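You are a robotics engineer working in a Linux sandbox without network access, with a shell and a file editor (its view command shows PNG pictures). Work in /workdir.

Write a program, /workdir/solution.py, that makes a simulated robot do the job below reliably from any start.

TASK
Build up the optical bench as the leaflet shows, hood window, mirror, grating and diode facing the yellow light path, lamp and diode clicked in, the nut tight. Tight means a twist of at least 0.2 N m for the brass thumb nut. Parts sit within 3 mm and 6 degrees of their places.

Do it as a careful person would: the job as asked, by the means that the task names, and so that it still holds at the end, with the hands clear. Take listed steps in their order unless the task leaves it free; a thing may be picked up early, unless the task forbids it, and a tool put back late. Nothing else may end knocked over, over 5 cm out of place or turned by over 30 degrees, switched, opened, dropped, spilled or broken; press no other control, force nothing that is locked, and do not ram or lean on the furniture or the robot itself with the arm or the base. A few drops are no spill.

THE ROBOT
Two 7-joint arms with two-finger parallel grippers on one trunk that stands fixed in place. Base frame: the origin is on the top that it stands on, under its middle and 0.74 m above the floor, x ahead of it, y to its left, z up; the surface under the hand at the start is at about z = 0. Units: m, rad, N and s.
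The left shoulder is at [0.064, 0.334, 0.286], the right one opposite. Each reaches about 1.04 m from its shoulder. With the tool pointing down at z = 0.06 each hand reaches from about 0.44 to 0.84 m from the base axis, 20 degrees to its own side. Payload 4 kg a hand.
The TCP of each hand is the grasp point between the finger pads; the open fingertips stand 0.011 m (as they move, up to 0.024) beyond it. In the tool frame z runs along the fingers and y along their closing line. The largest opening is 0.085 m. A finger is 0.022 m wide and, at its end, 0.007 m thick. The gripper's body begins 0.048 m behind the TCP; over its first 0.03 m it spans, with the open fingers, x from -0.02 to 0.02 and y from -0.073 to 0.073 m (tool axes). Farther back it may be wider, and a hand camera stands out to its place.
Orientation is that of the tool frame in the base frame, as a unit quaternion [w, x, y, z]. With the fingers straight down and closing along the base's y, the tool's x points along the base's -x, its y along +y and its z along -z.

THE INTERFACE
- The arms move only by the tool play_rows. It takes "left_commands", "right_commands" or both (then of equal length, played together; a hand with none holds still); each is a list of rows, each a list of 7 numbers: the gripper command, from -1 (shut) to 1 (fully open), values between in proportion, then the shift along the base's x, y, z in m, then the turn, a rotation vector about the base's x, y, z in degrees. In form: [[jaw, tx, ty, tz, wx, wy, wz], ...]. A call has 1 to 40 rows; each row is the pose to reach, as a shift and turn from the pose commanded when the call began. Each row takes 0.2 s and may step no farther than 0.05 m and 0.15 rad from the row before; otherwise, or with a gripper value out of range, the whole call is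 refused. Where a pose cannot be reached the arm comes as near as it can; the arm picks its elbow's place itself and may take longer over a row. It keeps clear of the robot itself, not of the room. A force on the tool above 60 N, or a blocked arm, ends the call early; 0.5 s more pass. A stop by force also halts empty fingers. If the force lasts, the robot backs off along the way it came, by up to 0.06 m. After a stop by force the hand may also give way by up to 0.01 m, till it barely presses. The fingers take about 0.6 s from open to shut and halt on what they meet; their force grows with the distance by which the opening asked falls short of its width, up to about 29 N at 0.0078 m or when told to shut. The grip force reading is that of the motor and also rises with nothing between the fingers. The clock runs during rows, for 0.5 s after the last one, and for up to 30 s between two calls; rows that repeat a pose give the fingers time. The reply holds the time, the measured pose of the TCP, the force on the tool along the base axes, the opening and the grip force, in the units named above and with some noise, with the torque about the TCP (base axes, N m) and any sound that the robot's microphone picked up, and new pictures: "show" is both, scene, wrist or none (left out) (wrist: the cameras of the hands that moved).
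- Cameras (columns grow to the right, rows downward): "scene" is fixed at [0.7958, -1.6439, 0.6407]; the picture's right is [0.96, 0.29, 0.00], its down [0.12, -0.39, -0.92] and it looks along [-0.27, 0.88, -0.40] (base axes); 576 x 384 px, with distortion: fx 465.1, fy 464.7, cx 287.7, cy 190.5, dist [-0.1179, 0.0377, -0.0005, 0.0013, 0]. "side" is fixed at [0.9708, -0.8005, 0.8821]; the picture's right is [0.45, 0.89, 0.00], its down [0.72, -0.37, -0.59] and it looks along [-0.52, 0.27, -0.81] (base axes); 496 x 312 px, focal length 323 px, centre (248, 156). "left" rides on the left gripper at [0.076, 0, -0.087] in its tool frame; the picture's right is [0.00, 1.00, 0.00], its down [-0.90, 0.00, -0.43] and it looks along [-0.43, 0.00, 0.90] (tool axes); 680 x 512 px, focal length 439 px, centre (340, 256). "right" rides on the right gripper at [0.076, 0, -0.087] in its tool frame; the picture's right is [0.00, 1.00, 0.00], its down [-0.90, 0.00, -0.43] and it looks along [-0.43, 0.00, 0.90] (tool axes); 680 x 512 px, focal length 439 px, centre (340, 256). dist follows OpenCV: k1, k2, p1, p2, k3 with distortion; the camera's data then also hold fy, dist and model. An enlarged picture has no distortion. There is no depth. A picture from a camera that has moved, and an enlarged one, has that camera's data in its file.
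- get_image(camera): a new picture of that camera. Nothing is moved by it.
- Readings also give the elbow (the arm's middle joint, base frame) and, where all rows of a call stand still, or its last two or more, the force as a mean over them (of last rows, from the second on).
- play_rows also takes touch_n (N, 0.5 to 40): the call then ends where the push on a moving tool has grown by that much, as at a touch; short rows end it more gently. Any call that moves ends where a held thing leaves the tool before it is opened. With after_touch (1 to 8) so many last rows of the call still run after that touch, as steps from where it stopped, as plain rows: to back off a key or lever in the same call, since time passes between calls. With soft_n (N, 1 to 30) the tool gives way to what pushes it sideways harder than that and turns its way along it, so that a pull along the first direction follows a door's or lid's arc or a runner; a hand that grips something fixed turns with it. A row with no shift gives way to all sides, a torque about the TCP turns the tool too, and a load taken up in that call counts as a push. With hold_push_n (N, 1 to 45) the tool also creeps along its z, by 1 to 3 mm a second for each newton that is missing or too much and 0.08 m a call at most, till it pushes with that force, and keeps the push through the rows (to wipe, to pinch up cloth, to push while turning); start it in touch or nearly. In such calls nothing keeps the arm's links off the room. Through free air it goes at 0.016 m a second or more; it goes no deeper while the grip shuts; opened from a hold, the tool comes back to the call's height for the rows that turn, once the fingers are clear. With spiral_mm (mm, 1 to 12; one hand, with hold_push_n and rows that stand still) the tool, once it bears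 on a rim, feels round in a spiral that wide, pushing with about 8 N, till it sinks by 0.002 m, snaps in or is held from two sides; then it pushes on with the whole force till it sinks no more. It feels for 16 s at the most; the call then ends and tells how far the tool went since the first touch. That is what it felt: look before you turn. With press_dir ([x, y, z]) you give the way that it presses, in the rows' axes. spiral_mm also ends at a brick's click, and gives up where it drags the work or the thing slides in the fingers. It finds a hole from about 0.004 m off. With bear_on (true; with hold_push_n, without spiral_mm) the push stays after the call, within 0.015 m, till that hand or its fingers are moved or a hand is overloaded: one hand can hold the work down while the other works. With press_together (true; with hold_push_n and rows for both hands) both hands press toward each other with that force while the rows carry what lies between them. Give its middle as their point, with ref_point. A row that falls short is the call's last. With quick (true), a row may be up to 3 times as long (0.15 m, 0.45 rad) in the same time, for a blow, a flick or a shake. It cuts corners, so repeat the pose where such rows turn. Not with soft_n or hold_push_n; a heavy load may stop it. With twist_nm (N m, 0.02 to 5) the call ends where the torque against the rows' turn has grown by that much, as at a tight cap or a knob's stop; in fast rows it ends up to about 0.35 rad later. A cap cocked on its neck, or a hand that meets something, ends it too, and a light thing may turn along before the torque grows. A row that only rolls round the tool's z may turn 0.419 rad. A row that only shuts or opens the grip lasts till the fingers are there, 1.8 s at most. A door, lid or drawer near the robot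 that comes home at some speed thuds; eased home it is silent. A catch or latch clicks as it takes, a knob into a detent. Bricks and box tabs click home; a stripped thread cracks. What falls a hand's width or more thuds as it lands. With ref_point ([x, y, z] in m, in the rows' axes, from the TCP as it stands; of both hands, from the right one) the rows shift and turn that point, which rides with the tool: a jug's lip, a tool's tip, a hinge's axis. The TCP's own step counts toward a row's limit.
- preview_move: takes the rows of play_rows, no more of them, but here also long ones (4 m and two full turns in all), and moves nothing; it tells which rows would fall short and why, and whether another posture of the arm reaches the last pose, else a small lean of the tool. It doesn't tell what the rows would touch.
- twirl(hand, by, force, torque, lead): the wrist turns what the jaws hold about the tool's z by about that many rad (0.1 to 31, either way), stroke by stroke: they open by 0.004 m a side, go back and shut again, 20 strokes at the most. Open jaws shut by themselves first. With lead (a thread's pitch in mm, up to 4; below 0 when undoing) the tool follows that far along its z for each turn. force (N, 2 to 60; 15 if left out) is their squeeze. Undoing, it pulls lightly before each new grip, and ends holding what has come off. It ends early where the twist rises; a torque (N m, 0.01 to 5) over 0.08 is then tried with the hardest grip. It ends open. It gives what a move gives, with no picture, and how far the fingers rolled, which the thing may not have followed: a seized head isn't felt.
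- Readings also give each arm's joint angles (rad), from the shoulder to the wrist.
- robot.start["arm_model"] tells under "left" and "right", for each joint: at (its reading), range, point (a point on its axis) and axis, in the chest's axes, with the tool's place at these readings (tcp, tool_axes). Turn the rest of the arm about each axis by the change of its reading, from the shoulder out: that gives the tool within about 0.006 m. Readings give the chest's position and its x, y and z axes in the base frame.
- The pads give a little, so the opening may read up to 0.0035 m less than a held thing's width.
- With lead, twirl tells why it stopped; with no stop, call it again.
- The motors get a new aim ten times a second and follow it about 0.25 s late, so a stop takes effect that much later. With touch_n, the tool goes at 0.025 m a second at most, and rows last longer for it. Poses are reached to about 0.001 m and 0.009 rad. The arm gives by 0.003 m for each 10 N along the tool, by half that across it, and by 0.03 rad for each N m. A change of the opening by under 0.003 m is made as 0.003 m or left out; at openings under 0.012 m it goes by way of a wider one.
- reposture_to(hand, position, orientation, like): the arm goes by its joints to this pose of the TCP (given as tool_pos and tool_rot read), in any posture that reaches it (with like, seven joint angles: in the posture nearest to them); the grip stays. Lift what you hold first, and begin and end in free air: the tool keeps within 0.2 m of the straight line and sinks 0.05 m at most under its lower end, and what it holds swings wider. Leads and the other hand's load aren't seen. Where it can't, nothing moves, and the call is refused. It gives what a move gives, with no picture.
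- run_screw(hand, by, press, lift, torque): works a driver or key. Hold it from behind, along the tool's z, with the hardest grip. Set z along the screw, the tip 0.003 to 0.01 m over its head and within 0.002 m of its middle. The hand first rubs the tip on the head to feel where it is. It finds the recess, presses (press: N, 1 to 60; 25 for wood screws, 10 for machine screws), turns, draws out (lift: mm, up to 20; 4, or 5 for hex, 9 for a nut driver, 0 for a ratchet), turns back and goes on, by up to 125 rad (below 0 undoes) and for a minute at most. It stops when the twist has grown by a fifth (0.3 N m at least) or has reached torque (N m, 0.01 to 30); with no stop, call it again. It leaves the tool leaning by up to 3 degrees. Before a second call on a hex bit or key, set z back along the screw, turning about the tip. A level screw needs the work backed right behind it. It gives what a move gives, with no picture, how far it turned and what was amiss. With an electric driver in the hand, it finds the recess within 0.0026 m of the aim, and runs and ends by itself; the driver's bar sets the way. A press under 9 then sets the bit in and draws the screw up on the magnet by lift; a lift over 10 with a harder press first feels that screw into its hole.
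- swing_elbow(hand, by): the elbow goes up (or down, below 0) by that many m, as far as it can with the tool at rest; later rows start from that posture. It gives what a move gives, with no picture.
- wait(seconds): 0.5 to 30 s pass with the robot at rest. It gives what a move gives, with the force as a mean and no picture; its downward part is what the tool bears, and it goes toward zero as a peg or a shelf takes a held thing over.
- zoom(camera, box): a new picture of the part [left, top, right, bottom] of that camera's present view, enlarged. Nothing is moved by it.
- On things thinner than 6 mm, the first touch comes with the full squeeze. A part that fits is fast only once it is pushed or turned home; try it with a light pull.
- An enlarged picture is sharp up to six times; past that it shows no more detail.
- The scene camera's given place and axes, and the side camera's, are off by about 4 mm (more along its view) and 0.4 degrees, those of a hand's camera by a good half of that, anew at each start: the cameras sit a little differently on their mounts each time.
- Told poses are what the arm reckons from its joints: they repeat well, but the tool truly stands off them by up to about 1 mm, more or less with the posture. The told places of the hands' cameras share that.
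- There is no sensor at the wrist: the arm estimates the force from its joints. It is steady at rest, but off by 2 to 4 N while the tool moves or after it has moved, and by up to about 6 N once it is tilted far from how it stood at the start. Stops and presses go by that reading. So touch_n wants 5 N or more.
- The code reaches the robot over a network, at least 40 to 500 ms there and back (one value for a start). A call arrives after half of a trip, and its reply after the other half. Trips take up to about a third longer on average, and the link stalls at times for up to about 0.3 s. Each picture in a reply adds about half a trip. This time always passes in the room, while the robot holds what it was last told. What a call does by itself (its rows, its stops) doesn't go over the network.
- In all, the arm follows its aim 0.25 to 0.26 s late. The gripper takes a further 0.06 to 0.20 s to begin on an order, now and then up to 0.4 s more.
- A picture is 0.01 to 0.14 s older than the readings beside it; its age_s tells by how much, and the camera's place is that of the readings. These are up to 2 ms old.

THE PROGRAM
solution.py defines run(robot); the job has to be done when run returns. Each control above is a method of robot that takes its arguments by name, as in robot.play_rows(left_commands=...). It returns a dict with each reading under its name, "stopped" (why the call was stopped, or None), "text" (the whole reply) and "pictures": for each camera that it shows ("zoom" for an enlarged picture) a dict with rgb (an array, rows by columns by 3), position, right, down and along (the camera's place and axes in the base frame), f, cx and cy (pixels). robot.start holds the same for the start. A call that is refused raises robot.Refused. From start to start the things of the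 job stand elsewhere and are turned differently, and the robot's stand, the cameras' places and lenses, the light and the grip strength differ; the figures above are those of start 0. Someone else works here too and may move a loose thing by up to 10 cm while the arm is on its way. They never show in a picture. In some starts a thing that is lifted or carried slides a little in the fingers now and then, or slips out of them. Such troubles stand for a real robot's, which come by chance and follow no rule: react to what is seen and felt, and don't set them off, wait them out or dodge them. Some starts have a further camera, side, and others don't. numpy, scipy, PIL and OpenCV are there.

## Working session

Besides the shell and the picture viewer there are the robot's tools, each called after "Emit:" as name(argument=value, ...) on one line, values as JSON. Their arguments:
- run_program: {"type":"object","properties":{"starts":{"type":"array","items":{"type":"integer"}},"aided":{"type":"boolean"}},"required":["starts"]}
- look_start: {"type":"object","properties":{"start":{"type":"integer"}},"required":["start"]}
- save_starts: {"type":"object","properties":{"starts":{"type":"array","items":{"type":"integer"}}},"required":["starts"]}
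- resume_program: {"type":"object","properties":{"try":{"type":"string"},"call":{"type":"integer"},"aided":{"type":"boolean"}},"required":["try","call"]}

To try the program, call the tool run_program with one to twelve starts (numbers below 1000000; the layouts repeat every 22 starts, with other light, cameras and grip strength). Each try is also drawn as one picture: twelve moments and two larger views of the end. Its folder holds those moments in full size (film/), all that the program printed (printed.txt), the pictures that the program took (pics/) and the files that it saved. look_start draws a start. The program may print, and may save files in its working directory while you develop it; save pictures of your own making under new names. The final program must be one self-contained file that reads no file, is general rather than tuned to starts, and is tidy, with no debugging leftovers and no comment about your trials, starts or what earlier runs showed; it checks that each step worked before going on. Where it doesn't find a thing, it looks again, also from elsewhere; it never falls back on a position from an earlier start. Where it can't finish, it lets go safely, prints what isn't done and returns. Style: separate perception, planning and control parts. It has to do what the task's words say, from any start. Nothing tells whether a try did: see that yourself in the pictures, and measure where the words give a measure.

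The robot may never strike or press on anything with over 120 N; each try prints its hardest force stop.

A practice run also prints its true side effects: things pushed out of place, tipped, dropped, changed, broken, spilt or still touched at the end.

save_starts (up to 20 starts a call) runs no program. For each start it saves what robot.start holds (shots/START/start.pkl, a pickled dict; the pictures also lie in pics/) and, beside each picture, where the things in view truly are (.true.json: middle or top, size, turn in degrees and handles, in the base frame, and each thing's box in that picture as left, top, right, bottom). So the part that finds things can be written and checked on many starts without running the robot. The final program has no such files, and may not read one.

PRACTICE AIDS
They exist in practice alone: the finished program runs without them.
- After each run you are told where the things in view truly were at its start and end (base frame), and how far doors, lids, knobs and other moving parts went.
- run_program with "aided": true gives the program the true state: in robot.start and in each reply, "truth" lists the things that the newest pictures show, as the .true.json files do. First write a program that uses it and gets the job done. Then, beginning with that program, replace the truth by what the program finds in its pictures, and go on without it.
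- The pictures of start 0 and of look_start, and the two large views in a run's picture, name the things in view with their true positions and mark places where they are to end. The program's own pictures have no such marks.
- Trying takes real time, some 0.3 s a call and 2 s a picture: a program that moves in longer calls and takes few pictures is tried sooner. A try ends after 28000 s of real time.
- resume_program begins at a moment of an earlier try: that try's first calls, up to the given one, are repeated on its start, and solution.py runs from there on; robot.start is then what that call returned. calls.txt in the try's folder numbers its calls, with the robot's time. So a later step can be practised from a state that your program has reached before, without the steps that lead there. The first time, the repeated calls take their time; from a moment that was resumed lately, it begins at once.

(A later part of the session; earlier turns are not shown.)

```bash
cd /workdir; cat dev/src/44_plan.py
```

```text
Pick = collections.namedtuple("Pick", "tool grip width spare cost")


def level_spin(part, T):
    """A round part's pose, turned about its axis so that its y is level."""
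    if part.is_round and abs(T[2, 2]) < 0.999:
        return T @ pose(about(2, np.arctan2(-T[2, 1], -T[2, 0])))
    return T


def cheapest(costs, exact, batch=96, most=4000):
    """The index and value of the least sum of costs and exact(indices), which is never below zero."""
    order, best = np.argsort(costs)[:min(np.isfinite(costs).sum(), most)], (None, np.inf)
    for start in range(0, len(order), batch):
        index = order[start:start + batch]
        if costs[index[0]] >= best[1] - 0.05:
            break
        sums = costs[index] + exact(index)
        if sums.min() < best[1]:
            best = index[sums.argmin()], sums.min()
    return best


def lean_and_yaw(R):
    """Splits a tool's orientation into a level rotation vector and the turn about the upright before it."""
    lean = unit(cross(-Z, R[:, 2])) * tilt_of(R)
    upright = spin(-lean) @ R
    return lean, np.arctan2(-upright[1, 0], -upright[0, 0])


def arcs(start, goal, shares, bulges, windings):
    """Tool poses (one row for each share of the way) on arcs that bulge out and turn one or the other way round."""
    (lean, yaw), (last_lean, last_yaw) = lean_and_yaw(rot(start)), lean_and_yaw(rot(goal))
    turn = (last_yaw - yaw + np.pi) % (2 * np.pi) - np.pi
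    s = shares[:, None, None]
    ease = s * s * (3 - 2 * s)
    R = spin(lean + ease * (last_lean - lean)) @ about(2, yaw + ease[..., 0] * (turn - windings * np.copysign(2 * np.pi, turn)))
    return pose(R @ DOWN, pos(start) + ease * (pos(goal) - pos(start)) + 4 * s * (1 - s) * bulges)


def efforts(T):
    """How many rows the steps between the poses take at full speed."""
    return np.maximum(np.linalg.norm(np.diff(pos(T), axis=0), axis=-1) / 0.036, angle_between(rot(T[1:]), rot(T[:-1])) / 0.115)


class Planner:
    """Chooses grasps, places, views and routes for the working arm."""

    REGRASP = 3.0
    # Extra cost, spare opening in mm, least gap in mm, and turns that the closing fingers may give the part.
    MARGINS = ((0, 9, 0.5, [0]), (2, 5.5, -0.3, [0]), (3, 14, 0.3, [-0.2, 0.2]), (5, 18, 0, [-0.4, 0.4]), (7, 5, -2.5, [0]))

    def __init__(self, scene, limb, idle_balls):
        self.scene, self.limb = scene, limb
        heights = np.arange(0, 0.9, 0.05)
        uprights = np.vstack([grid([x], [y], heights[heights < top]) for x, y, top in ((0, 0, 0.9), (0.06, 0.33, 0.3), (0.06, -0.33, 0.3))])
        self.fixed = np.vstack([idle_balls[0], uprights]), np.append(idle_balls[1], np.full(len(uprights), 0.068))

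    # ---- clearance and reach

    def _gaps(self, centres, radii, but=None):
        """The least gap of each group of balls to the things on the table and to the rest of the robot."""
        large = radii > 15 * MM
        bulk = centres[..., large, :]
        squares = dot(bulk, bulk)[..., None] - 2 * bulk @ self.fixed[0].T + dot(self.fixed[0], self.fixed[0])
        apart = np.sqrt(np.maximum(squares, 0)) - self.fixed[1] - radii[large, None]
        return np.minimum(self.scene.gaps(centres, radii, but).min(-1), apart.min((-1, -2), initial=1))

    def hand_gaps(self, T, openings, but=None):
        return self._gaps(*hand_balls(T, openings), but)

    def part_gaps(self, part, T):
        return self._gaps(carry(T, part.shape.points[part.shape.order[:40]]), np.full(40, 3 * MM), part)

    def arm_gaps(self, q):
        centres, radii = self.limb.balls(q)
        return self._gaps(centres[..., 3:, :], radii[3:])

    def best_posture(self, T):
        """The best postures for the tool poses, and how awkward they are."""
        q = self.limb.postures(T)
        costs = self.limb.strain(q) + 0.8 * Limb.SWIVELS ** 2
        best = np.take_along_axis(q, costs.argmin(-1)[..., None, None], -2)[..., 0, :]
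        return best, costs.min(-1) + 0.1 * np.isinf(costs).sum(-1)

    def reach_cost(self, T):
        q, costs = self.best_posture(T)
        return costs + gap_cost(self.arm_gaps(q) / 8, 0.5 * MM)

    def work_cost(self, part, T, widths, rise, least, spare=SPARE):
        """The cost of working at the tool poses: the open hand comes or goes along its fingers, the full one upright."""
        costs, widths = np.zeros(len(T)), np.broadcast_to(widths, len(T))
        for back, up, wider in ((0, 0, spare), (0, 0, 0), (HOVER, 0, spare), (0, rise, 0),
                                (0.012, 0, spare), (0.03, 0, spare), (0, 0.012, 0), (0, 0.03, 0)):
            k = np.flatnonzero(np.isfinite(costs))
            gaps = self.hand_gaps(shifted(drawn_back(T[k], back), up * Z), widths[k] + wider, part)
            costs[k] = np.maximum(costs[k], gap_cost(gaps, least))
        for there in (T, drawn_back(T, HOVER), shifted(T, rise * Z)):
            k = np.flatnonzero(np.isfinite(costs))
            costs[k] += self.reach_cost(there[k]) / 2
        return costs

    # ---- grasps and places

    def seat_costs(self, part, grips, widths, least):
        """The cost of seating the part with each of the grips, and the part's pose for it."""
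        twins = part.twins[::1 if len(grips) == 1 or not part.is_round else 2]
        seats = self.scene.bench @ part.seat @ twins
        T = seats[:, None] @ grips
        costs = lean_cost(T, 4.0 if part is NUT else 1.0)
        if part is NUT:
            costs[:, np.abs(grips[:, 2, 1]) > 0.3] = np.inf
        k = np.isfinite(costs)
        costs[k] += self.work_cost(part, T[k], np.broadcast_to(widths, costs.shape)[k], part.entry + 0.02, least)
        return costs.min(0), seats[costs.argmin(0)]

    def prospects(self, part, aside):
        """For each grasp of a part, the cost of all that follows it; for each rest, the best grasp and all its cost."""
        grasps = grasps_of(part)
        seat, tilts = np.full(len(grasps.T), np.inf), np.round(np.degrees(tilt_of(grasps.T)) / 7.5)
        for tilt in range(11):
            tried = set()
            for usable in (np.ones(len(seat), bool), *np.isfinite(grasps.bare)):
                index = np.flatnonzero(usable & (tilts == tilt))
                tried.update(index[np.argsort(grasps.cost[index])[:14 if part.is_round else 70]])
            index = np.array(sorted(tried), int)
            if len(index):
                seat[index] = self.seat_costs(part, grasps.T[index], grasps.width[index], 0.5 * MM)[0]
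        onward = seat
        for _ in range(4):
            totals = grasps.bare + grasps.cost + onward + self.REGRASP
            onward = np.minimum(seat, (grasps.bare + totals.min(1)[:, None]).min(0))
        if part in self.scene.unsure:
            totals[1:] = np.inf
        return (grasps.bare + totals.min(1)[:, None]).min(0) if aside else onward, totals

    def choose_grasp(self, part, onward, tool):
        """The best way to pick up a part from the tool's present pose; the margins shrink till there is one."""
        grasps, lying = grasps_of(part), level_spin(part, self.scene.poses[part])
        best = None
        for extra, spare, least, skews in self.MARGINS:
            if best and best.cost < (grasps.cost + onward).min() + extra + 3:
                break
            frames = (turned(lying, np.multiply.outer(skews, Z), carry(lying, part.shape.middle[None])[0])[:, None] @ part.twins).reshape(-1, 4, 4)
            which, index = np.nonzero(np.isfinite(onward) & (frames[:, 2, :3] @ grasps.T[:, :3, 2].T < -np.cos(STEEPEST))
                                      & (np.abs(frames[:, 2, :3] @ grasps.T[:, :3, 1].T) < 0.6))
            T = frames[which] @ grasps.T[index]
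            away = angle_between(rot(T), rot(tool)) + 8 * np.linalg.norm(pos(T) - HOVER * rot(T)[..., 2] - pos(tool), axis=1)
            costs = extra + (grasps.cost + onward)[index] + lean_cost(T, 0.6) + 2 * T[:, 2, 1] ** 2 + 0.04 * away + 0.3 * (away > 0.25)
            k, cost = cheapest(costs, lambda k: self.work_cost(part, T[k], grasps.width[index[k]], LIFT, least * MM, spare * MM), most=20000)
            if k is not None and (best is None or cost < best.cost):
                best = Pick(T[k], grasps.T[index[k]], grasps.width[index[k]], spare * MM, cost)
        return best

    def choose_place(self, part, grip, width, totals, tool, aside):
        """Where to put a held part: its pose there and whether that is its seat.  None if there is no such place."""
        seat_cost, seat = (a[0] for a in self.seat_costs(part, grip[None], width, -MM))
        if aside:
            seat_cost = np.inf
        bare = bare_costs(part.rests[:, None] @ part.twins @ grip, width, -0.5 * MM)
        costs = bare.min(1) + totals.min(1)
        for k in np.argsort(costs):
            if costs[k] >= seat_cost:
                break
            rest = part.rests[k] @ part.twins[bare[k].argmin()]
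            spot = self._spot(part, rest @ grip, width, part.rests[k], totals[k], tool)
            if spot is not None:
                return spot @ rest, False
        return (seat, True) if np.isfinite(seat_cost) else None

    def _spot(self, part, hand, width, rest, totals, tool):
        """A free spot on the table, with a turn, where a part can be set down and taken up anew."""
        scene, grasps, steps = self.scene, grasps_of(part), np.arange(-0.4, 0.4, 0.02)
        spots = grid(steps, steps, [0.0]) + pos(scene.bench) * (1, 1, 0)
        room = np.min([scene.gaps(spots + h * Z, 0.0, part, table=False) for h in (6 * MM, 20 * MM)], 0) - part.shape.reach
        edge = scene.relief.under(spots, scene.relief.table)
        costs = (np.where((room > 0) & (edge > 0.06) & scene.relief.under(spots, scene.relief.on_table), 0, np.inf)
                 + 30 * np.maximum(0.025 - room, 0) + 12 * np.maximum(0.13 - edge, 0)
                 + 1.2 * np.linalg.norm(spots - pos(tool), axis=1) + 0.8 * np.linalg.norm(spots - pos(scene.bench), axis=1))
        places = pose(about(2, np.arange(16) * np.pi / 8), spots[:, None]).reshape(-1, 4, 4)
        costs = costs.repeat(16) + 0.06 * angle_between(rot(places) @ rot(hand), rot(tool))
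        order = np.argsort(totals)[:np.isfinite(totals).sum()]
        again = rest @ grasps.T[order]
        kinds = np.sort(np.unique(np.round(rot(again)[:, 2, ::2] * 5), axis=0, return_index=True)[1])[:5]

        def both_ways(k):
            down, up = self.work_cost(part, places[k] @ hand, width, LIFT, -0.6 * MM), np.full(len(k), self.REGRASP + 2)
            for kind in kinds:
                extra = totals[order[kind]] - totals[order[0]]
                i = np.flatnonzero(np.isfinite(down) & (up > extra + 0.5))
                up[i] = np.minimum(up[i], extra + self.work_cost(part, places[k[i]] @ again[kind], grasps.width[order[kind]], LIFT, 0.0))
            return down + up

        best, _ = cheapest(costs, both_ways)
        return None if best is None else places[best]

    # ---- routes

    def route(self, q, start, goal, opening, load=None, then=()):
        """A clear way for the tool as lists of rows, from whose end it can go on to further poses; None if none is.

        A load is a part and the tool's pose in its frame.
        """
        aside = unit(cross(Z, pos(goal) - pos(start) + 1e-6 * X))
        options = grid([0, 0.025, 0.06, 0.12, 0.2, 0.3], [0, -0.1, 0.1], [0, 1])
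        bulges, windings = options[:, :1] * Z + options[:, 1:2] * aside, options[:, 2]
        T = arcs(start, goal, np.linspace(0, 1, 31), bulges, windings)
        legs = [blend(a, b, np.arange(1, 4) / 3) for a, b in zip([goal, *then], then)]
        postures, misses = self.limb.track(np.tile(q, (len(options), 1)), np.concatenate(
            [T[1:], *(np.repeat(leg[:, None], len(options), 1) for leg in legs)]))
        room = np.minimum(self.limb.room(postures), 0.15)
        costs = 0.02 * efforts(T).sum(0) + 40 * ((0.15 - room) ** 2).max(0) + 20 * (0.15 - room[29:].min(0)) ** 2
        costs[(misses.max(0) > 3 * MM) | (room.min(0) < min(self.limb.room(q), 0) - 0.04)] = np.inf

        def clearance(k):
            gaps = self.hand_gaps(T[:, k], opening, load and load[0])
            if load:
                gaps = np.minimum(gaps, self.part_gaps(load[0], T[:, k] @ inverse(load[1])))
            ends = np.minimum(gaps[0], gaps[-1]) - 1.5 * MM
            gaps[1:] = np.minimum(gaps[1:], self.arm_gaps(postures[:30, k]) + 4 * MM)
            near = (np.clip(1 - gaps / 0.035, 0, None) ** 2).mean(0)
            return np.where((gaps > np.minimum(ends, 7 * MM)).all(0), 6 * near, np.inf)

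        best, _ = cheapest(costs + (2.0 if load else 0.5) * options[:, 0], clearance, 6)
        return None if best is None else self._rows(start, goal, bulges[best:best + 1], windings[best:best + 1])

    def detours(self, start, goal):
        """Ways by a change of posture high up: the tool's poses before and after it, and the new posture."""
        for height, upright in ((0.38, 1.0), (0.42, 0.5), (0.38, 0.0)):
            ends = []
            for T in (start, goal):
                lean, yaw = lean_and_yaw(rot(T))
                wrist = (pos(drawn_back(T, Limb.WRIST * upright)) - self.limb.shoulder) * (1, 1, 0)
                place = self.limb.shoulder * (1, 1, 0) + unit(wrist) * np.clip(np.linalg.norm(wrist), 0.3, 0.55) + height * Z
                ends.append(pose(spin((1 - upright) * lean) @ about(2, yaw) @ DOWN, place))
            q = self.limb.track(self.best_posture(goal)[0], blend(goal, ends[1], np.linspace(0, 1, 15)))[0][-1]
            if self.limb.room(q) > 0:
                yield *ends, q

    @staticmethod
    def _rows(start, goal, bulge, winding):
        """An arc cut in calls that each begin and end slowly."""
        shares = np.linspace(0, 1, 200)
        effort = np.append(0, np.cumsum(efforts(arcs(start, goal, shares, bulge, winding)) + 1e-9))
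        count = int(effort[-1] // 24) + 1
        speeds = np.array([0.3, 0.7] + [1] * int(np.ceil(max(effort[-1] / count - 2, 0))) + [0.7, 0.3, 0])
        return [arcs(start, goal, np.interp((k + np.cumsum(speeds) / speeds.sum()) / count, effort / effort[-1], shares),
                     bulge, winding)[:, 0] for k in range(count)]


class Lookout:
    """Chooses poses for the open hand, one after the other, from which its camera shows a round area from new sides."""

    def __init__(self, planner, sample_view, centre, span, heights, rng, facing=None):
        count, camera = 3000, sample_view.camera
        offsets = grid(*[np.linspace(-span, span, 23 if span > 0.2 else 7)] * 2, [0.0])
        offsets = offsets[np.linalg.norm(offsets, axis=1) <= span]
        self.spots, self.weights = centre + offsets, 1.0 + 3 * (np.linalg.norm(offsets, axis=1) < 0.25 * span)
        lean, yaw, side = rng.uniform(-np.pi, np.pi, (3, count))
        places = heading(side) * max(0.8 * span, 0.8 * heights[1]) * np.sqrt(rng.random((count, 1)))
        T = pose(spin(heading(lean) * rng.uniform(0, 0.75, (count, 1))) @ about(2, yaw) @ DOWN,
                 centre * (1, 1, 0) + places + rng.uniform(*heights, (count, 1)) * Z)
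        T = T[camera.pixels(T, self.spots[::len(offsets) // 30 + 1])[1].mean(1) > 0.1]
        T = T[planner.best_posture(T)[1] < 0.9][:700]
        self.T = T[planner.hand_gaps(T, Hand.WIDEST) > 0.012]
        self.costs = np.minimum(planner.reach_cost(self.T), 2.5)
        uv, inside = camera.pixels(self.T, self.spots)
        column, row = np.moveaxis(np.clip(uv, 0, camera.size - 1).astype(int), -1, 0)
        ways = pos(self.T @ camera.mount)[:, None] - self.spots
        self.ways = unit(ways).astype(np.float32)
        self.worth = (inside & sample_view.past_hand[row, column]) * np.minimum(1, (heights[0] + 0.22) / np.linalg.norm(ways, axis=-1)) ** 3
        if facing is not None:
            self.worth *= np.clip(self.ways @ facing, 0, 0.6)

    def next(self, tool):
        """The next pose; None if none shows anything."""
        away = angle_between(rot(self.T), rot(tool)) + 2 * np.linalg.norm(pos(self.T) - pos(tool), axis=1)
        gains = self.worth @ self.weights * (1 - 0.4 * self.costs) * (1 - 0.08 * away)
        if gains.max(initial=0) <= 0:
            return None
        best = gains.argmax()
        seen = self.worth[best] > 0
        self.weights[seen] *= 0.65
        self.worth[:, seen] *= np.minimum(1, ((self.ways[:, seen] - self.ways[best, seen]) ** 2).sum(-1) / 0.3)
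        return self.T[best]

    def note(self, view):
        """Loses interest in the spots at which a view shows bare ground."""
        uv, _, shown = view.shows(self.spots)
        self.weights[shown & (sample(blurred(view.has("table", "floor"), 45), uv) > 0.9)] *= 0.4
```

```bash
cd /workdir; cat dev/src/50_arm.py dev/src/60_job.py
```

```text
# ======================================================================================
# Control
# ======================================================================================

class Trouble(Exception):
    """A step did not work out; the job looks again and retries."""


class Arm:
    """One arm with its gripper and camera."""

    def __init__(self, robot, side):
        self.robot, self.side, self.limb = robot, side, Limb(side)
        self.camera = Camera(robot.start["pictures"][side])
        self.clicks = 0
        self.note(robot.start)
        self.asked, self.first_view = Hand.WIDEST, self.view(robot.start["pictures"][side])

    def note(self, reply):
        w, *xyz = reply[self.side + "_tool_rot"]
        self.T = pose(Rotation.from_quat([*xyz, w]).as_matrix(), reply[self.side + "_tool_pos"])
        self.q = np.array(reply[self.side + "_joint angles"])
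        self.force = np.array(reply[self.side + "_contact_force"])
        self.opening = max(reply[self.side + "_grip_width"], 0.0)
        self.stopped, self.text = reply.get("stopped"), reply.get("text") or ""
        self.clicks += "click" in self.text.lower()

    def call(self, name, **arguments):
        """Calls one of the robot's controls; tells whether it ran to its end."""
        try:
            self.note(getattr(self.robot, name)(**arguments))
        except self.robot.Refused as refusal:
            raise Trouble(f"the robot refused {name}: {refusal}") from None
        return not self.stopped

    def play(self, poses, **options):
        """Goes through the tool poses, one for each row."""
        poses = np.asarray(poses)
        rows = np.column_stack([np.full(len(poses), np.clip(2 * self.asked / Hand.WIDEST - 1, -1, 1)), pos(poses) - pos(self.T),
                                np.degrees(spin_of(rot(poses) @ rot(self.T).T))])
        return self.call("play_rows", **{self.side + "_commands": rows.tolist()}, **options)

    def move(self, T, step=0.015, **options):
        """Goes straight to a tool pose, in rows of about this length."""
        rows = max(np.linalg.norm(pos(T) - pos(self.T)) / step, angle_between(rot(T), rot(self.T)) / 0.06)
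        rows = int(np.clip(np.ceil(rows), 1, 39))
        return self.play(blend(self.T, T, np.append(np.arange(1, rows + 1) / rows, 1)), **options)

    def off(self, T):
        """How far the tool stands off a pose, a turn counting by the sweep of the hand."""
        return np.linalg.norm(pos(T) - pos(self.T)) + 0.1 * angle_between(rot(T), rot(self.T))

    def grip(self, opening):
        self.asked = min(opening, Hand.WIDEST)
        self.play([self.T] * 2)

    def reposture(self, T, q):
        *xyz, w = Rotation.from_matrix(rot(T)).as_quat().tolist()
        if not self.call("reposture_to", hand=self.side, position=pos(T).tolist(), orientation=[w, *xyz], like=q.tolist()):
            raise Trouble(f"a move was stopped: {self.stopped}")

    def view(self, picture):
        return self.camera.view(picture, self.T, self.opening, self.limb.links(self.q))

    def look(self, target=None, radius=0.0):
        """A picture from the hand, enlarged to a ball round the target if one is given."""
        camera = self.camera
        reach = np.inf if target is None else radius * camera.f / np.linalg.norm(target - pos(self.T @ camera.mount))
        if reach > 0.48 * camera.size[1]:
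            return self.view(self.robot.get_image(camera=self.side)["pictures"][self.side])
        half = camera.size / camera.size[1] * max(reach, camera.size[1] / 12)
        middle = np.clip(camera.pixels(self.T, target[None])[0][0], half, camera.size - half)
        box = np.concatenate([middle - half, middle + half]).round().astype(int)
        return self.view(self.robot.zoom(camera=self.side, box=box.tolist())["pictures"]["zoom"])


class Job:
    """The steps of the job, each checked, and what to do where one fails."""

    HIGH = 0.36
    SEARCH_ORDER = (LENS, MIRROR, GRATING, DIODE, SLIT, NUT, HOOD, CELL, LAMP)

    def __init__(self, robot):
        self.arms = [Arm(robot, side) for side in ("left", "right")]
        self.arm = self.scene = self.planner = self.idle_balls = None
        self.held, self.grip, self.width = None, None, 0.0
        self.done, self.rng = set(), np.random.default_rng(0)

    # ---- getting about

    def rise(self, arm):
        arm.move(shifted(arm.T, max(self.HIGH - arm.T[2, 3], 0) * Z), 0.03)

    def choose_arm(self, arm):
        """Parks the other arm high up and lifts this one."""
        self.arm, (idle,) = arm, (other for other in self.arms if other is not arm)
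        self.rise(idle)
        way = (pos(idle.T) - idle.limb.shoulder) * idle.limb.mirror
        q = np.array([np.arctan2(way[1], way[0]), -0.1, 0, 1.05, 0, 1.75, np.clip(idle.q[6], -2.8, 2.8)])
        with contextlib.suppress(Trouble):
            idle.reposture(idle.limb.tool(q), q)
        (links, girths), (centres, radii) = idle.limb.balls(idle.q), hand_balls(idle.T, Hand.WIDEST)
        self.idle_balls = np.vstack([links, centres[radii > 0.015]]), np.append(girths, radii[radii > 0.015])
        self.rise(arm)

    def start_scene(self, centre):
        self.scene = Scene(centre)
        self.planner = Planner(self.scene, self.arm.limb, self.idle_balls)

    def follow_route(self, goal, then=()):
        """Takes the tool to a pose by a clear way; tells whether there is one."""
        arm = self.arm
        load = self.held and (self.held, self.grip)
        calls = self.planner.route(arm.q, arm.T, goal, max(arm.opening, arm.asked), load, then)
        for rows in calls or ():
            if not arm.play(rows) or arm.off(rows[-1]) > 0.015:
                raise Trouble(f"a move fell short: {arm.stopped}")
        return calls is not None

    def go(self, goal, then=()):
        """Takes the tool to a pose from which it can go on to further ones, by way of a new posture if need be."""
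        if self.follow_route(goal, then):
            return
        for high, above, q in self.planner.detours(self.arm.T, goal):
            if self.follow_route(high):
                self.arm.reposture(above, q)
                if self.follow_route(goal, then):
                    return
        raise Trouble("there is no clear way for the arm")

    def look_round(self, centre, span, count, heights, facing=None):
        """Views of a round area from several sides."""
        lookout = Lookout(self.planner, self.arm.first_view, centre, span, heights, self.rng, facing)
        self.arm.asked, views = Hand.WIDEST, []
        for _ in range(3 * count):
            T = lookout.next(self.arm.T) if len(views) < count else None
            if T is None:
                break
            if self.follow_route(T):
                views.append(self.arm.look(centre, 1.2 * span))
                lookout.note(views[-1])
        return views

    # ---- finding things

    def find_bench(self):
        """Chooses the arm that sees the bench; gives the bench's rough pose and a view of it."""
        sightings = sorted(((*find_bench(arm.first_view), arm) for arm in self.arms), key=lambda found: -found[0])
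        for share, bench, arm in sightings:
            self.choose_arm(arm)
            view = arm.first_view
            places = [] if bench is None else [pos(bench)]
            places += list(arm.limb.shoulder * (1, 1, 0) + 0.4 * heading(np.radians([-35, -85, 15])) * arm.limb.mirror)
            while share < 0.3 and places:
                self.start_scene(places[0])
                for view in self.look_round(places.pop(0), 0.3, 1, (0.335, 0.36)):
                    share, bench = find_bench(view)
            if share >= 0.3:
                return bench, view
        raise Trouble("the bench is nowhere to be seen")

    def survey(self):
        """Finds the bench, the caddies, the parts and whatever else stands about."""
        bench, first = self.find_bench()
        camera, centre = self.arm.camera, pos(bench) + PLATE * MM * Z
        camera.balance(first, bench)
        self.start_scene(centre)
        views = [first] + self.look_round(centre, 0.48, 10, (0.335, 0.345))
        self.scene.bench = calibrate(camera, views, bench, np.array([4, 4, 3, 3, 2, 2, 1, 1, 0.7, 0.5, 0.5, 0.4]) * MM)
        self.scene.caddies = find_caddies(views, centre)
        self.take_stock(views, self.SEARCH_ORDER, centre, 0.52)

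    def take_stock(self, views, parts, centre, span):
        """Looks for parts in views, and clears the space that these see through."""
        scene = self.scene
        for searched in (parts, ()):
            for view in views:
                scene.relief.carve(view, scene.things())
            for part in searched:
                scene.find(part, views, centre, span)

    def search(self, part):
        """Looks for a part ever more widely round where it last was."""
        scene, home = self.scene, pos(self.scene.bench)
        last = [scene.middle(part)] * 2 if part in scene.poses else []
        scene.poses.pop(part, None)
        for centre, span, count, heights in [*zip(last, (0.13, 0.26), (3, 5), ((0.16, 0.28), (0.25, 0.35))), (home, 0.52, 9, (0.3, 0.36))]:
            self.take_stock(self.look_round(centre, span, count, heights), [part], centre, span)
            if part in scene.poses:
                return
        raise Trouble(f"the {part.name} is nowhere to be seen")

    def search_bench(self):
        """Finds the bench again after it has been moved."""
        views = self.look_round(pos(self.scene.bench), 0.22, 3, (0.28, 0.35))
        share, bench = max(map(find_bench, views), key=lambda found: found[0], default=(0, None))
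        if share < 0.2:
            raise Trouble("the bench is not where it was")
        self.scene.move_bench(fit(BENCH, bench[None], views, CLOSE, freedom=FLAT)[0])

    def look_at(self, part):
        return self.arm.look(self.scene.middle(part), part.shape.reach + 0.012)

    def check_held(self, view):
        """Notes how the part sits between the fingers."""
        grip = self.scene.follow_held(self.held, self.arm.T, self.grip, view) if self.is_gripping() else None
        if grip is None:
            raise Trouble(f"the {self.held.name} is not in the hand as it should be")
        self.grip = grip

    def is_gripping(self):
        return -4.5 * MM < self.arm.opening - self.width < 2.5 * MM

    # ---- taking and setting down

    def pick(self, part, onward):
        """Takes a part up."""
        arm, scene, is_fresh = self.arm, self.scene, False
        for _ in range(6):
            pick = self.planner.choose_grasp(part, onward, arm.T)
            if pick is None:
                return False
            hover, lifted = drawn_back(pick.tool, HOVER), shifted(pick.tool, LIFT * Z)
            arm.asked = pick.width + pick.spare
            if is_fresh and arm.off(hover) < 0.03:
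                break
            self.go(hover, [pick.tool, lifted])
            is_fresh = scene.follow(part, [self.look_at(part)])
            if not is_fresh:
                self.search(part)
        else:
            raise Trouble(f"the {part.name} can't be made out")
        arm.move(drawn_back(pick.tool, 0.8 * HOVER))
        if arm.move(drawn_back(pick.tool, 0.02), 0.005, touch_n=10):
            arm.move(pick.tool, 0.002, touch_n=8)
        if arm.off(pick.tool) > 4 * MM:
            arm.move(hover)
            raise Trouble(f"the hand met something on its way to the {part.name}")
        arm.grip(0.0)
        self.width = pick.width
        if not self.is_gripping():
            self.let_go(pick.width + pick.spare)
            raise Trouble(f"the fingers did not close on the {part.name}")
        self.held, self.grip = part, pick.grip
        self.done.discard(part)
        del scene.poses[part]
        arm.move(lifted, 0.008)
        self.check_held(arm.look(carry(arm.T @ inverse(self.grip), part.shape.middle[None])[0], part.shape.reach + 0.01))
        return True

    def let_go(self, opening):
        """Opens the fingers and draws them back."""
        arm = self.arm
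        if self.held:
            self.scene.poses[self.held], self.held = arm.T @ inverse(self.grip), None
        arm.grip(opening)
        arm.move(drawn_back(arm.T, HOVER), 0.01)

    def line_up(self, place, height):
        """Brings the held part over a place given in the bench's frame, going by pictures of both."""
        arm, scene, part = self.arm, self.scene, self.held
        goal = scene.bench @ place @ self.grip
        self.go(shifted(goal, height * Z), [goal, drawn_back(goal, HOVER)])

    def set_down(self, place):
        """Stands the held part on the table."""
        arm, part = self.arm, self.held
        goal = place @ self.grip
        self.go(shifted(goal, 0.025 * Z), [goal, drawn_back(goal, HOVER)])
        self.check_held(arm.look(carry(arm.T @ inverse(self.grip), part.shape.middle[None])[0], part.shape.reach + 0.01))
        goal = place @ self.grip
        arm.move(shifted(goal, 0.012 * Z))
        arm.move(shifted(goal, -0.3 * MM * Z), 1.5 * MM, touch_n=6)
        self.let_go(self.width + SPARE)
        if part in self.scene.unsure:
            self.search_face(part)

    def search_face(self, part):
        """Finds out which way up a part stands."""
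        centre = self.scene.middle(part)
        views = self.look_round(centre, 0.04, 2, (0.1, 0.22), self.scene.poses[part][:3, 0])
        if views:
            self.scene.poses[part] = search(part, self.scene.poses[part][None], views, self.scene.things(but=part))[0][0]
        self.scene.unsure.discard(part)

    def seat(self, seat):
        """Sets the held part in its seat."""
        arm, scene, part = self.arm, self.scene, self.held
        seat = inverse(scene.bench) @ seat
        goal = scene.bench @ seat @ self.grip
        self.go(shifted(goal, (part.entry + 0.02) * Z), [goal, drawn_back(goal, HOVER)])
        for attempt in range(4):
            for _ in range(3):
                held = arm.T @ inverse(self.grip)
                view = arm.look(pos(held), 0.055)
                self.check_held(view)
                if not scene.follow_bench(view, [(part.shape, arm.T @ inverse(self.grip))]):
                    raise Trouble("the bench is not where it was")
                goal = scene.bench @ seat @ self.grip
                above = shifted(goal, (part.entry + 5 * MM) * Z)
                if arm.off(above) < 3 * MM:
                    break
                arm.move(above, 0.005, touch_n=10)
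            arm.move(shifted(above, -2 * MM * Z))
            arm.move(shifted(goal, -0.5 * MM * Z), 1.5 * MM, touch_n=8)
            short = arm.T[2, 3] - goal[2, 3]
            if part is NUT:
                return self.tighten()
            if part in (LAMP, DIODE) and short < part.entry - 2.5 * MM:
                return self.click_in(goal)
            if short < 1.5 * MM:
                return True
            arm.move(above, 0.005)
        raise Trouble(f"the {part.name} does not go into its seat")

    def click_in(self, goal):
        arm = self.arm
        for force in (8, 8, 8):
            arm.move(shifted(arm.T, -6 * MM * Z), 0.8 * MM, touch_n=force)
            if arm.clicks:
                break
        arm.move(goal, 2 * MM)

    def tighten(self):
        pass

    def handle(self, part, aside=False):
        """Takes a part up and puts it in its seat, or down again in a way that leads there."""
        scene = self.scene
        if part not in scene.poses:
            self.search(part)
        aside = aside or part in scene.unsure
        onward, totals = self.planner.prospects(part, aside)
        if not self.pick(part, onward):
            raise Trouble(f"the {part.name} can't be gripped")
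        choice = self.planner.choose_place(part, self.grip, self.width, totals, self.arm.T, aside)
        if choice is None:
            raise Trouble(f"there is no place for the {part.name}")
        place, is_seat = choice
        if not is_seat:
            return self.set_down(place)
        self.arm.clicks = 0
        self.seat(place)
        self.let_go(self.width + SPARE)
        view = self.arm.look(scene.middle(part), 0.05)
        scene.follow_bench(view)
        if scene.follow(part, [view]):
            distance, angle = scene.misfit(part)
            if distance < 2 * MM and angle < 0.07:
                self.done.add(part)

    def recover(self):
        """Frees the hand after a trouble."""
        if self.held:
            if self.is_gripping():
                low = lowest(self.held.shape, self.arm.T @ inverse(self.grip))
                self.arm.move(shifted(self.arm.T, -low * Z), 0.004, touch_n=6)
            self.let_go(self.width + SPARE)

    def run(self):
        self.survey()
        for part in PARTS:
            for _ in range(7):
                if part in self.done:
                    break
                try:
                    self.handle(part)
                except Trouble as trouble:
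                    print(trouble)
                    self.recover()
        self.rise(self.arm)
        print("Not done:", [part.name for part in PARTS if part not in self.done])


def run(robot):
    Job(robot).run()
```

```bash
cd /workdir; cat dev/log.py dev/x6.py dev/build.py dev/lib.py dev/data.py dev/show.py; ls runs; ls runs/011_start14
```

```text
# ---- development only: records replies and logs what the job does
import pickle,time,os,traceback,resource
np.set_printoptions(precision=2,suppress=True,linewidth=200)
_LOG=None; _CLOCK=[0,0]
def log(*a):
    print('[%d]'%_CLOCK[1],*a,file=_LOG,flush=True)
def _pack(r):
    r=dict(r)
    if r.get('pictures'): r['pictures']={k:{**p,'rgb':cv2.imencode('.png',np.ascontiguousarray(p['rgb']),[cv2.IMWRITE_PNG_COMPRESSION,1])[1]} for k,p in r['pictures'].items()}
    return r
def _unpack(r):
    if r.get('pictures'): r['pictures']={k:{**p,'rgb':cv2.imdecode(p['rgb'],1)} for k,p in r['pictures'].items()}
    return r
def _records(path):
    with open(path,'rb') as f:
        while True:
            try: yield pickle.load(f)
            except EOFError: return
class Ended(BaseException): pass
class Recorder:
    def __init__(self,robot):
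        self.robot,self.n,self.Refused,self.start,self.out=robot,0,robot.Refused,robot.start,open('record.pkl','wb')
        pickle.dump(('start',{},_pack(self.start)),self.out)
    def __getattr__(self,name):
        def call(**kw):
            self.n+=1
            try: r=getattr(self.robot,name)(**kw)
            except self.Refused as e: r=str(e)
            pickle.dump((name,kw,r if isinstance(r,str) else _pack(r)),self.out); self.out.flush()
            if isinstance(r,str): log('REFUSED',name,r); raise self.Refused(r)
            _CLOCK[:]=r.get('clock',_CLOCK[0]),self.n
            return r
        return call
def _wrap(cls,name,after=None,before=None):
    f=getattr(cls,name)
    def g(self,*a,**k):
        if before: before(self,*a,**k)
        t=time.process_time(); r=f(self,*a,**k)
        if after: after(self,r,time.process_time()-t,*a,**k)
        return r
    g.__wrapped__=getattr(f,'__wrapped__',f); setattr(cls,name,g)
mm=lambda v:np.round(np.asarray(v)*1e3,1)
def _delta(part,A,B):
    return '%s %.1fdeg'%(mm(carry(B,part.shape.middle[None])[0]-carry(A,part.shape.middle[None])[0]),np.degrees(np.arccos(min(1,A[:3,2]@B[:3,2])) if part.is_round else angle_between(rot(A),rot(B))))
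_M=[0]; _merit=merit
def merit(*a,**k):
    r=_merit(*a,**k); _M[0]=r.max(); return r
_es=edge_support
def edge_support(shape,*a,**k):
    f,d=_es(shape,*a,**k)
    if shape is BENCH: _M[0]=(f/(d+.02)).max()
    return f,d
_old={}
def _move(self,r,t,T,step=0,**o):
    if o or not r: log('  move',' '.join('%s=%s'%(k[:5],v) for k,v in o.items()),'off',mm(pos(self.T)-pos(T)),'F',self.force,'w%.1f'%(self.opening*1e3),(self.stopped or '').split('): ')[-1][:30])
_wrap(Arm,'move',_move)
def _note(self,r,t,reply):
    extra=[l for l in self.text.split('\n') if l.strip() and not any(l.startswith(k) for k in ('left_','right_','chest','clock'))]
    if extra and _CLOCK[1] and any(w in self.text.lower() for w in ('sound','hear','click','thud','twirl','turned','short','left the')): log('  TEXT',' | '.join(extra)[:400])
_wrap(Arm,'note',_note)
_wrap(Arm,'grip',lambda s,r,t,o:log('  grip %.1f -> %.1f'%(o*1e3,s.opening*1e3),'F',s.force))
_wrap(Arm,'reposture',lambda s,r,t,T,q:log('  reposture',q,s.q))
_wrap(Scene,'find',lambda s,r,t,part,*a:log('find',part.name,r and (mm(s.middle(part)),s.poses[part][2,:3]),'%.1fs'%t))
_wrap(Scene,'follow',lambda s,r,t,part,*a:log(' follow',part.name,r,'m%.2f'%_M[0],_delta(part,_old['T'],s.poses[part]),'low %.1f'%(1e3*lowest(part.shape,s.poses[part])),'misfit %.1f %.1f'%(s.misfit(part)[0]*1e3,np.degrees(s.misfit(part)[1])) if s.misfit(part)[0]<.02 else ''),lambda s,part,*a:_old.update(T=s.poses[part]))
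def _held(s,r,t,part,tool,grip,view):
    log(' held',part.name,'m%.2f'%_M[0],'NONE' if r is None else '%s rot %s'%(mm(carry(inverse(r),part.shape.middle[None])[0]-carry(inverse(grip),part.shape.middle[None])[0]),np.degrees(spin_of(rot(r).T@rot(grip))).round(1)))
_wrap(Scene,'follow_held',_held)
_wrap(Scene,'follow_bench',lambda s,r,t,*a:log(' bench',r,'s%.2f'%_M[0],mm(pos(s.bench)-pos(_old['B'])),'%.2fdeg'%np.degrees(spin_of(rot(s.bench)@rot(_old['B']).T)[2]),'z%.1f'%(s.bench[2,3]*1e3)),lambda s,*a:_old.update(B=s.bench))
_wrap(Planner,'choose_grasp',lambda s,r,t,part,*a:log('grasp',part.name,r and 'w%.0f sp%.0f cost %.1f tilt %.0f/%.0f'%(r.width*1e3,r.spare*1e3,r.cost,np.degrees(tilt_of(r.tool)),np.degrees(tilt_of(r.grip))),'%.1fs'%t))
_wrap(Planner,'choose_place',lambda s,r,t,part,grip,*a:log('place',part.name,r and ('seat' if r[1] else 'rest %s at %s'%(r[0][2,:3],mm(pos(r[0]))),'tilt %.0f'%np.degrees(tilt_of(r[0]@grip))),'%.1fs'%t))
_wrap(Planner,'route',lambda s,r,t,*a:r is None and log('  no route'))
_wrap(Job,'follow_route',lambda s,r,t,goal,*a:r and log('  route q',s.arm.q,'room %.2f off %.1f'%(s.arm.limb.room(s.arm.q),s.arm.off(goal)*1e3)))
def _overlay(name,view,things,others=()):
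    im=cv2.resize(view.rgb,None,fx=1.5,fy=1.5,interpolation=cv2.INTER_CUBIC)
    for shape,T in things:
        t=Trace(shape,T[None],view,.5*MM,others)
        for p,s in zip((t.uv+.5)*1.5-.5,t.support): cv2.circle(im,(int(p[0]*4),int(p[1]*4)),7,(0,255,0) if s>.3 else (255,160,0) if s>.12 else (255,0,0),-1,cv2.LINE_AA,2)
    os.makedirs('dbg',exist_ok=True); cv2.imwrite('dbg/%03d_%s.jpg'%(_CLOCK[1],name),im[...,::-1])
VIEWS={}
_wrap(Scene,'follow',lambda s,r,t,part,views:_overlay('follow',views[0],[(part.shape,s.poses[part])],s.things(part)))
_wrap(Scene,'follow_held',lambda s,r,t,part,tool,grip,view:_overlay('held',view,[(part.shape,tool@inverse(grip if r is None else r))]))
_JOB=[]
_wrap(Job,'__init__',lambda s,r,t,*a:_JOB.append(s))
def _dump(*a,**k):
    job=_JOB[-1]; sc=job.scene
    if sc is None or sc.bench is None: return
    names=lambda v:{p.name for p in v}; rel=sc.relief; os.makedirs('state',exist_ok=True)
    pickle.dump(dict(side=job.arm.side,camera=dict(vars(job.arm.camera)),asked=job.arm.asked,idle=job.idle_balls,held=job.held and job.held.name,grip=job.grip,width=job.width,
        sets={k:names(v) for k,v in vars(job).items() if isinstance(v,set)},unsure=names(sc.unsure),bench=sc.bench,caddies=[(CADDIES.index(a),T) for a,T in sc.caddies],poses={p.name:T for p,T in sc.poses.items()},
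        centre=rel.origin+(rel.SPAN,rel.SPAN,0),solid=np.packbits(rel.solid),on_table=rel.on_table,on_floor=rel.on_floor),open('state/%03d.pkl'%_CLOCK[1],'wb'))
_wrap(Arm,'look',_dump); _wrap(Job,'handle',None,_dump)
def restore(robot,run,n):
    '''The job as it was at call n (or the last saved state before it), and the last view.'''
    recs=_records(f'/workdir/runs/{run}/record.pkl'); first=_unpack(next(recs)[2]); view=None
    class R: start=first
    job=Job(R); k=max(k for k in (int(f[:-4]) for f in os.listdir(f'/workdir/runs/{run}/state')) if k<=n)
    d=pickle.load(open(f'/workdir/runs/{run}/state/{k:03d}.pkl','rb')); by={p.name:p for p in PARTS}
    job.arm=arm=[a for a in job.arms if a.side==d['side']][0]; vars(arm.camera).update(d['camera']); arm.asked=d['asked']; job.idle_balls=d['idle']
    job.held,job.grip,job.width=by.get(d['held']),d['grip'],d['width']
    for key,v in d['sets'].items(): setattr(job,key,{by[x] for x in v})
    job.start_scene(d['centre']); sc=job.scene; sc.unsure={by[x] for x in d['unsure']}; sc.bench=d['bench']; sc.caddies=[(CADDIES[a],T) for a,T in d['caddies']]; sc.poses={by[x]:T for x,T in d['poses'].items()}
    rel=sc.relief; rel.solid=np.unpackbits(d['solid'])[:rel.solid.size].reshape(rel.solid.shape)>0; rel.on_table,rel.on_floor=d['on_table'],d['on_floor']
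    for i,(name,kw,r) in enumerate(recs,1):
        if i>n: break
        if isinstance(r,str): continue
        if name in('zoom','get_image'):
            if i==k: view=arm.view(list(_unpack(r)['pictures'].values())[0])
        elif arm.side+'_tool_pos' in r: Arm.note.__wrapped__(arm,r)
    for a in job.arms: a.robot=robot
    _CLOCK[:]=0,n
    return job,view
_print=print
def print(*a,**k):
    if 'file' not in k and _LOG: log('PRINT',*a)
    _print(*a,**k)
def run(robot):
    global _LOG
    _LOG=open('log.txt','w'); t=time.time()
    try: main(Recorder(robot))
    except Exception: log(traceback.format_exc()); _print(traceback.format_exc()[-600:])
    _print('sim %.0fs real %.0fs cpu %.0fs %dMB'%(_CLOCK[0],time.time()-t,time.process_time(),resource.getrusage(0).ru_maxrss/1024))
def main(robot): Job(robot).run()
def which_start(robot):
    for s in range(22):
        if pickle.load(open(f'/workdir/shots/{s}/start.pkl','rb'))['right_tool_pos']==robot.start['right_tool_pos']: return s
def main(robot):
    s=which_start(robot); log(s,os.getcwd())
    job=Job(robot); job.survey()
    which={0:(LAMP,HOOD),11:(LENS,SLIT,MIRROR,GRATING),8:(DIODE,),14:(CELL,NUT)}[s]
    for part in which:
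        for _ in range(4):
            if part in job.done: break
            try: job.handle(part)
            except Trouble as e: print(e); job.recover()
            if part is NUT: break
    print([p.name for p in job.done])
import glob,sys
src=''.join(open(f).read() for f in sorted(glob.glob('/workdir/dev/src/*.py')))
extra=''.join('\n\n'+open(f).read() for f in sys.argv[1:])
open('/workdir/solution.py','w').write(src+extra)
import glob,json,pickle,os,sys,time
for _f in sorted(glob.glob('/workdir/dev/src/*.py')): exec(compile(open(_f).read(),_f,'exec'))
np.set_printoptions(precision=3,suppress=True,linewidth=180)
NAMES=dict(bench='optical bench',lens='red lens holder',slit='brass slit plate',mirror='blue mirror holder',grating='green grating holder',cell='flow cell',hood='lamp hood',diode='diode board',lamp='deuterium lamp',nut='brass thumb nut')
def truth(s):
    tr={}
    for f in glob.glob(f'/workdir/shots/{s%22}/pics/*.true.json'):
        j=json.load(open(f))
        for t in (j if isinstance(j,list) else j.get('things',j.get('truth',[]))): tr[t['name']]=t
    return tr
def start(s): return pickle.load(open(f'/workdir/shots/{s}/start.pkl','rb'))
exec(open('/workdir/dev/lib.py').read())
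def survey(s):
    f=sorted(glob.glob(f'/workdir/runs/0[01]?_start{s}/survey.pkl'))[-1]
    d=pickle.load(open(f,'rb'))
    cam=Camera(d['views'][0]); cam.shift,cam.turn=d['shift'],d['turn']
    return d['side'],cam,[View(cam,v,v['told'],[(hand_for(v['opening']).shape,pose(cam.turn@rot(v['told']),pos(v['told'])+cam.shift)@inverse(Camera.MOUNT))]) for v in d['views']]
def tile(imgs,cols,width,out):
    h=int(width*imgs[0].shape[0]/imgs[0].shape[1])
    ims=[cv2.resize(np.ascontiguousarray(i if i.ndim==3 else np.dstack([i]*3)).astype(np.uint8),(width,h),interpolation=cv2.INTER_AREA if i.shape[1]>width else cv2.INTER_NEAREST) for i in imgs]
    while len(ims)%cols: ims.append(np.zeros_like(ims[0]))
    cv2.imwrite(out,np.vstack([np.hstack(ims[i:i+cols]) for i in range(0,len(ims),cols)])[...,::-1])
def calibrated(s):
    side,cam,vs=survey(s)
    f=f'/workdir/dev/cal/{s}.pkl'
    if not os.path.exists(f):
        os.makedirs('/workdir/dev/cal',exist_ok=True)
        B=max((find_bench(v) for v in vs[:2]),key=lambda r:r[0])[1]
        B=calibrate(cam,vs,B,np.array([4,4,3,3,2,2,1,1,.7,.5,.5,.4])*MM)
        pickle.dump((cam.error,B),open(f,'wb'))
    cam.error,B=pickle.load(open(f,'rb'))
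    return side,cam,vs,B
PAL=np.array([(150,220,170),(90,60,40),(220,190,130),(0,0,0),(255,255,255),(255,0,0),(0,0,255),(0,140,0),(255,200,0),(255,120,200),(128,128,128)],np.uint8)
def ready(s):
    side,cam,vs,B=calibrated(s); cam.balance(vs[1 if s==15 else 0],B); return side,cam,vs,B
def draw(shape,T,v,others=(),slack=.8*MM,size=320,reach=None,marks=True):
    c=carry(T,shape.middle[None]); uv,d=v.project(c); r=(reach or shape.reach*1.3)*v.f/d[0]; k=size/(2*r)
    A=np.array([[k,0,size/2-k*uv[0,0]],[0,k,size/2-k*uv[0,1]]])
    im=cv2.warpAffine(v.rgb,A,(size,size),flags=cv2.INTER_CUBIC)
    if marks:
        t=Trace(shape,T[None],v,slack,others)
        for p,s in zip(t.uv*k+A[:,2],t.support): cv2.circle(im,(int(p[0]*4),int(p[1]*4)),4,(0,255,0) if s>.3 else (255,160,0) if s>.12 else (255,0,0),-1,cv2.LINE_AA,2)
    return im

def scene_of(s,again=False):
    side,cam,vs,B=ready(s); f=f'/workdir/dev/cal/scene{s}.pkl'
    sc=Scene(pos(B)); sc.bench=B
    if again or not os.path.exists(f):
        sc.caddies=find_caddies(vs,pos(B))
        for v in vs: sc.relief.carve(v,sc.things())
        for part in (LENS,MIRROR,GRATING,DIODE,SLIT,NUT,HOOD,CELL,LAMP): sc.find(part,vs,pos(B),.52)
        pickle.dump(([(CADDIES.index(a),T) for a,T in sc.caddies],{p.name:T for p,T in sc.poses.items()}),open(f,'wb'))
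    cad,ps=pickle.load(open(f,'rb')); sc.caddies=[(CADDIES[a],T) for a,T in cad]; sc.poses={p:ps[p.name] for p in PARTS if p.name in ps}
    for v in vs: sc.relief.carve(v,sc.things())
    return side,cam,vs,sc
import sys,cv2,numpy as np,glob
cols,width=int(sys.argv[1]),int(sys.argv[2]); ims=[]
for f in sys.argv[3:]:
    i=cv2.imread(f); i=cv2.resize(i,(width,int(width*.753)),interpolation=cv2.INTER_AREA); cv2.putText(i,f.split('/')[-1][:-4],(4,16),0,.55,(255,0,255),2); ims.append(i)
while len(ims)%cols: ims.append(np.zeros_like(ims[0]))
cv2.imwrite('/tmp/a.png',np.vstack([np.hstack(ims[i:i+cols]) for i in range(0,len(ims),cols)]))
003_start16
004_start3
005_start1
005_start3
005_start4
006_start3
006_start4
006_start6
007_start0
008_start0
009_start1
009_start2
009_start3
009_start4
009_start5
009_start6
010_start10
010_start11
010_start12
010_start13
010_start14
010_start15
010_start16
010_start17
010_start5
010_start7
010_start8
010_start9
011_start0
011_start11
011_start14
011_start8
calls.txt
film
film.png
log.txt
pics
printed.txt
record.pkl
solution.py
```

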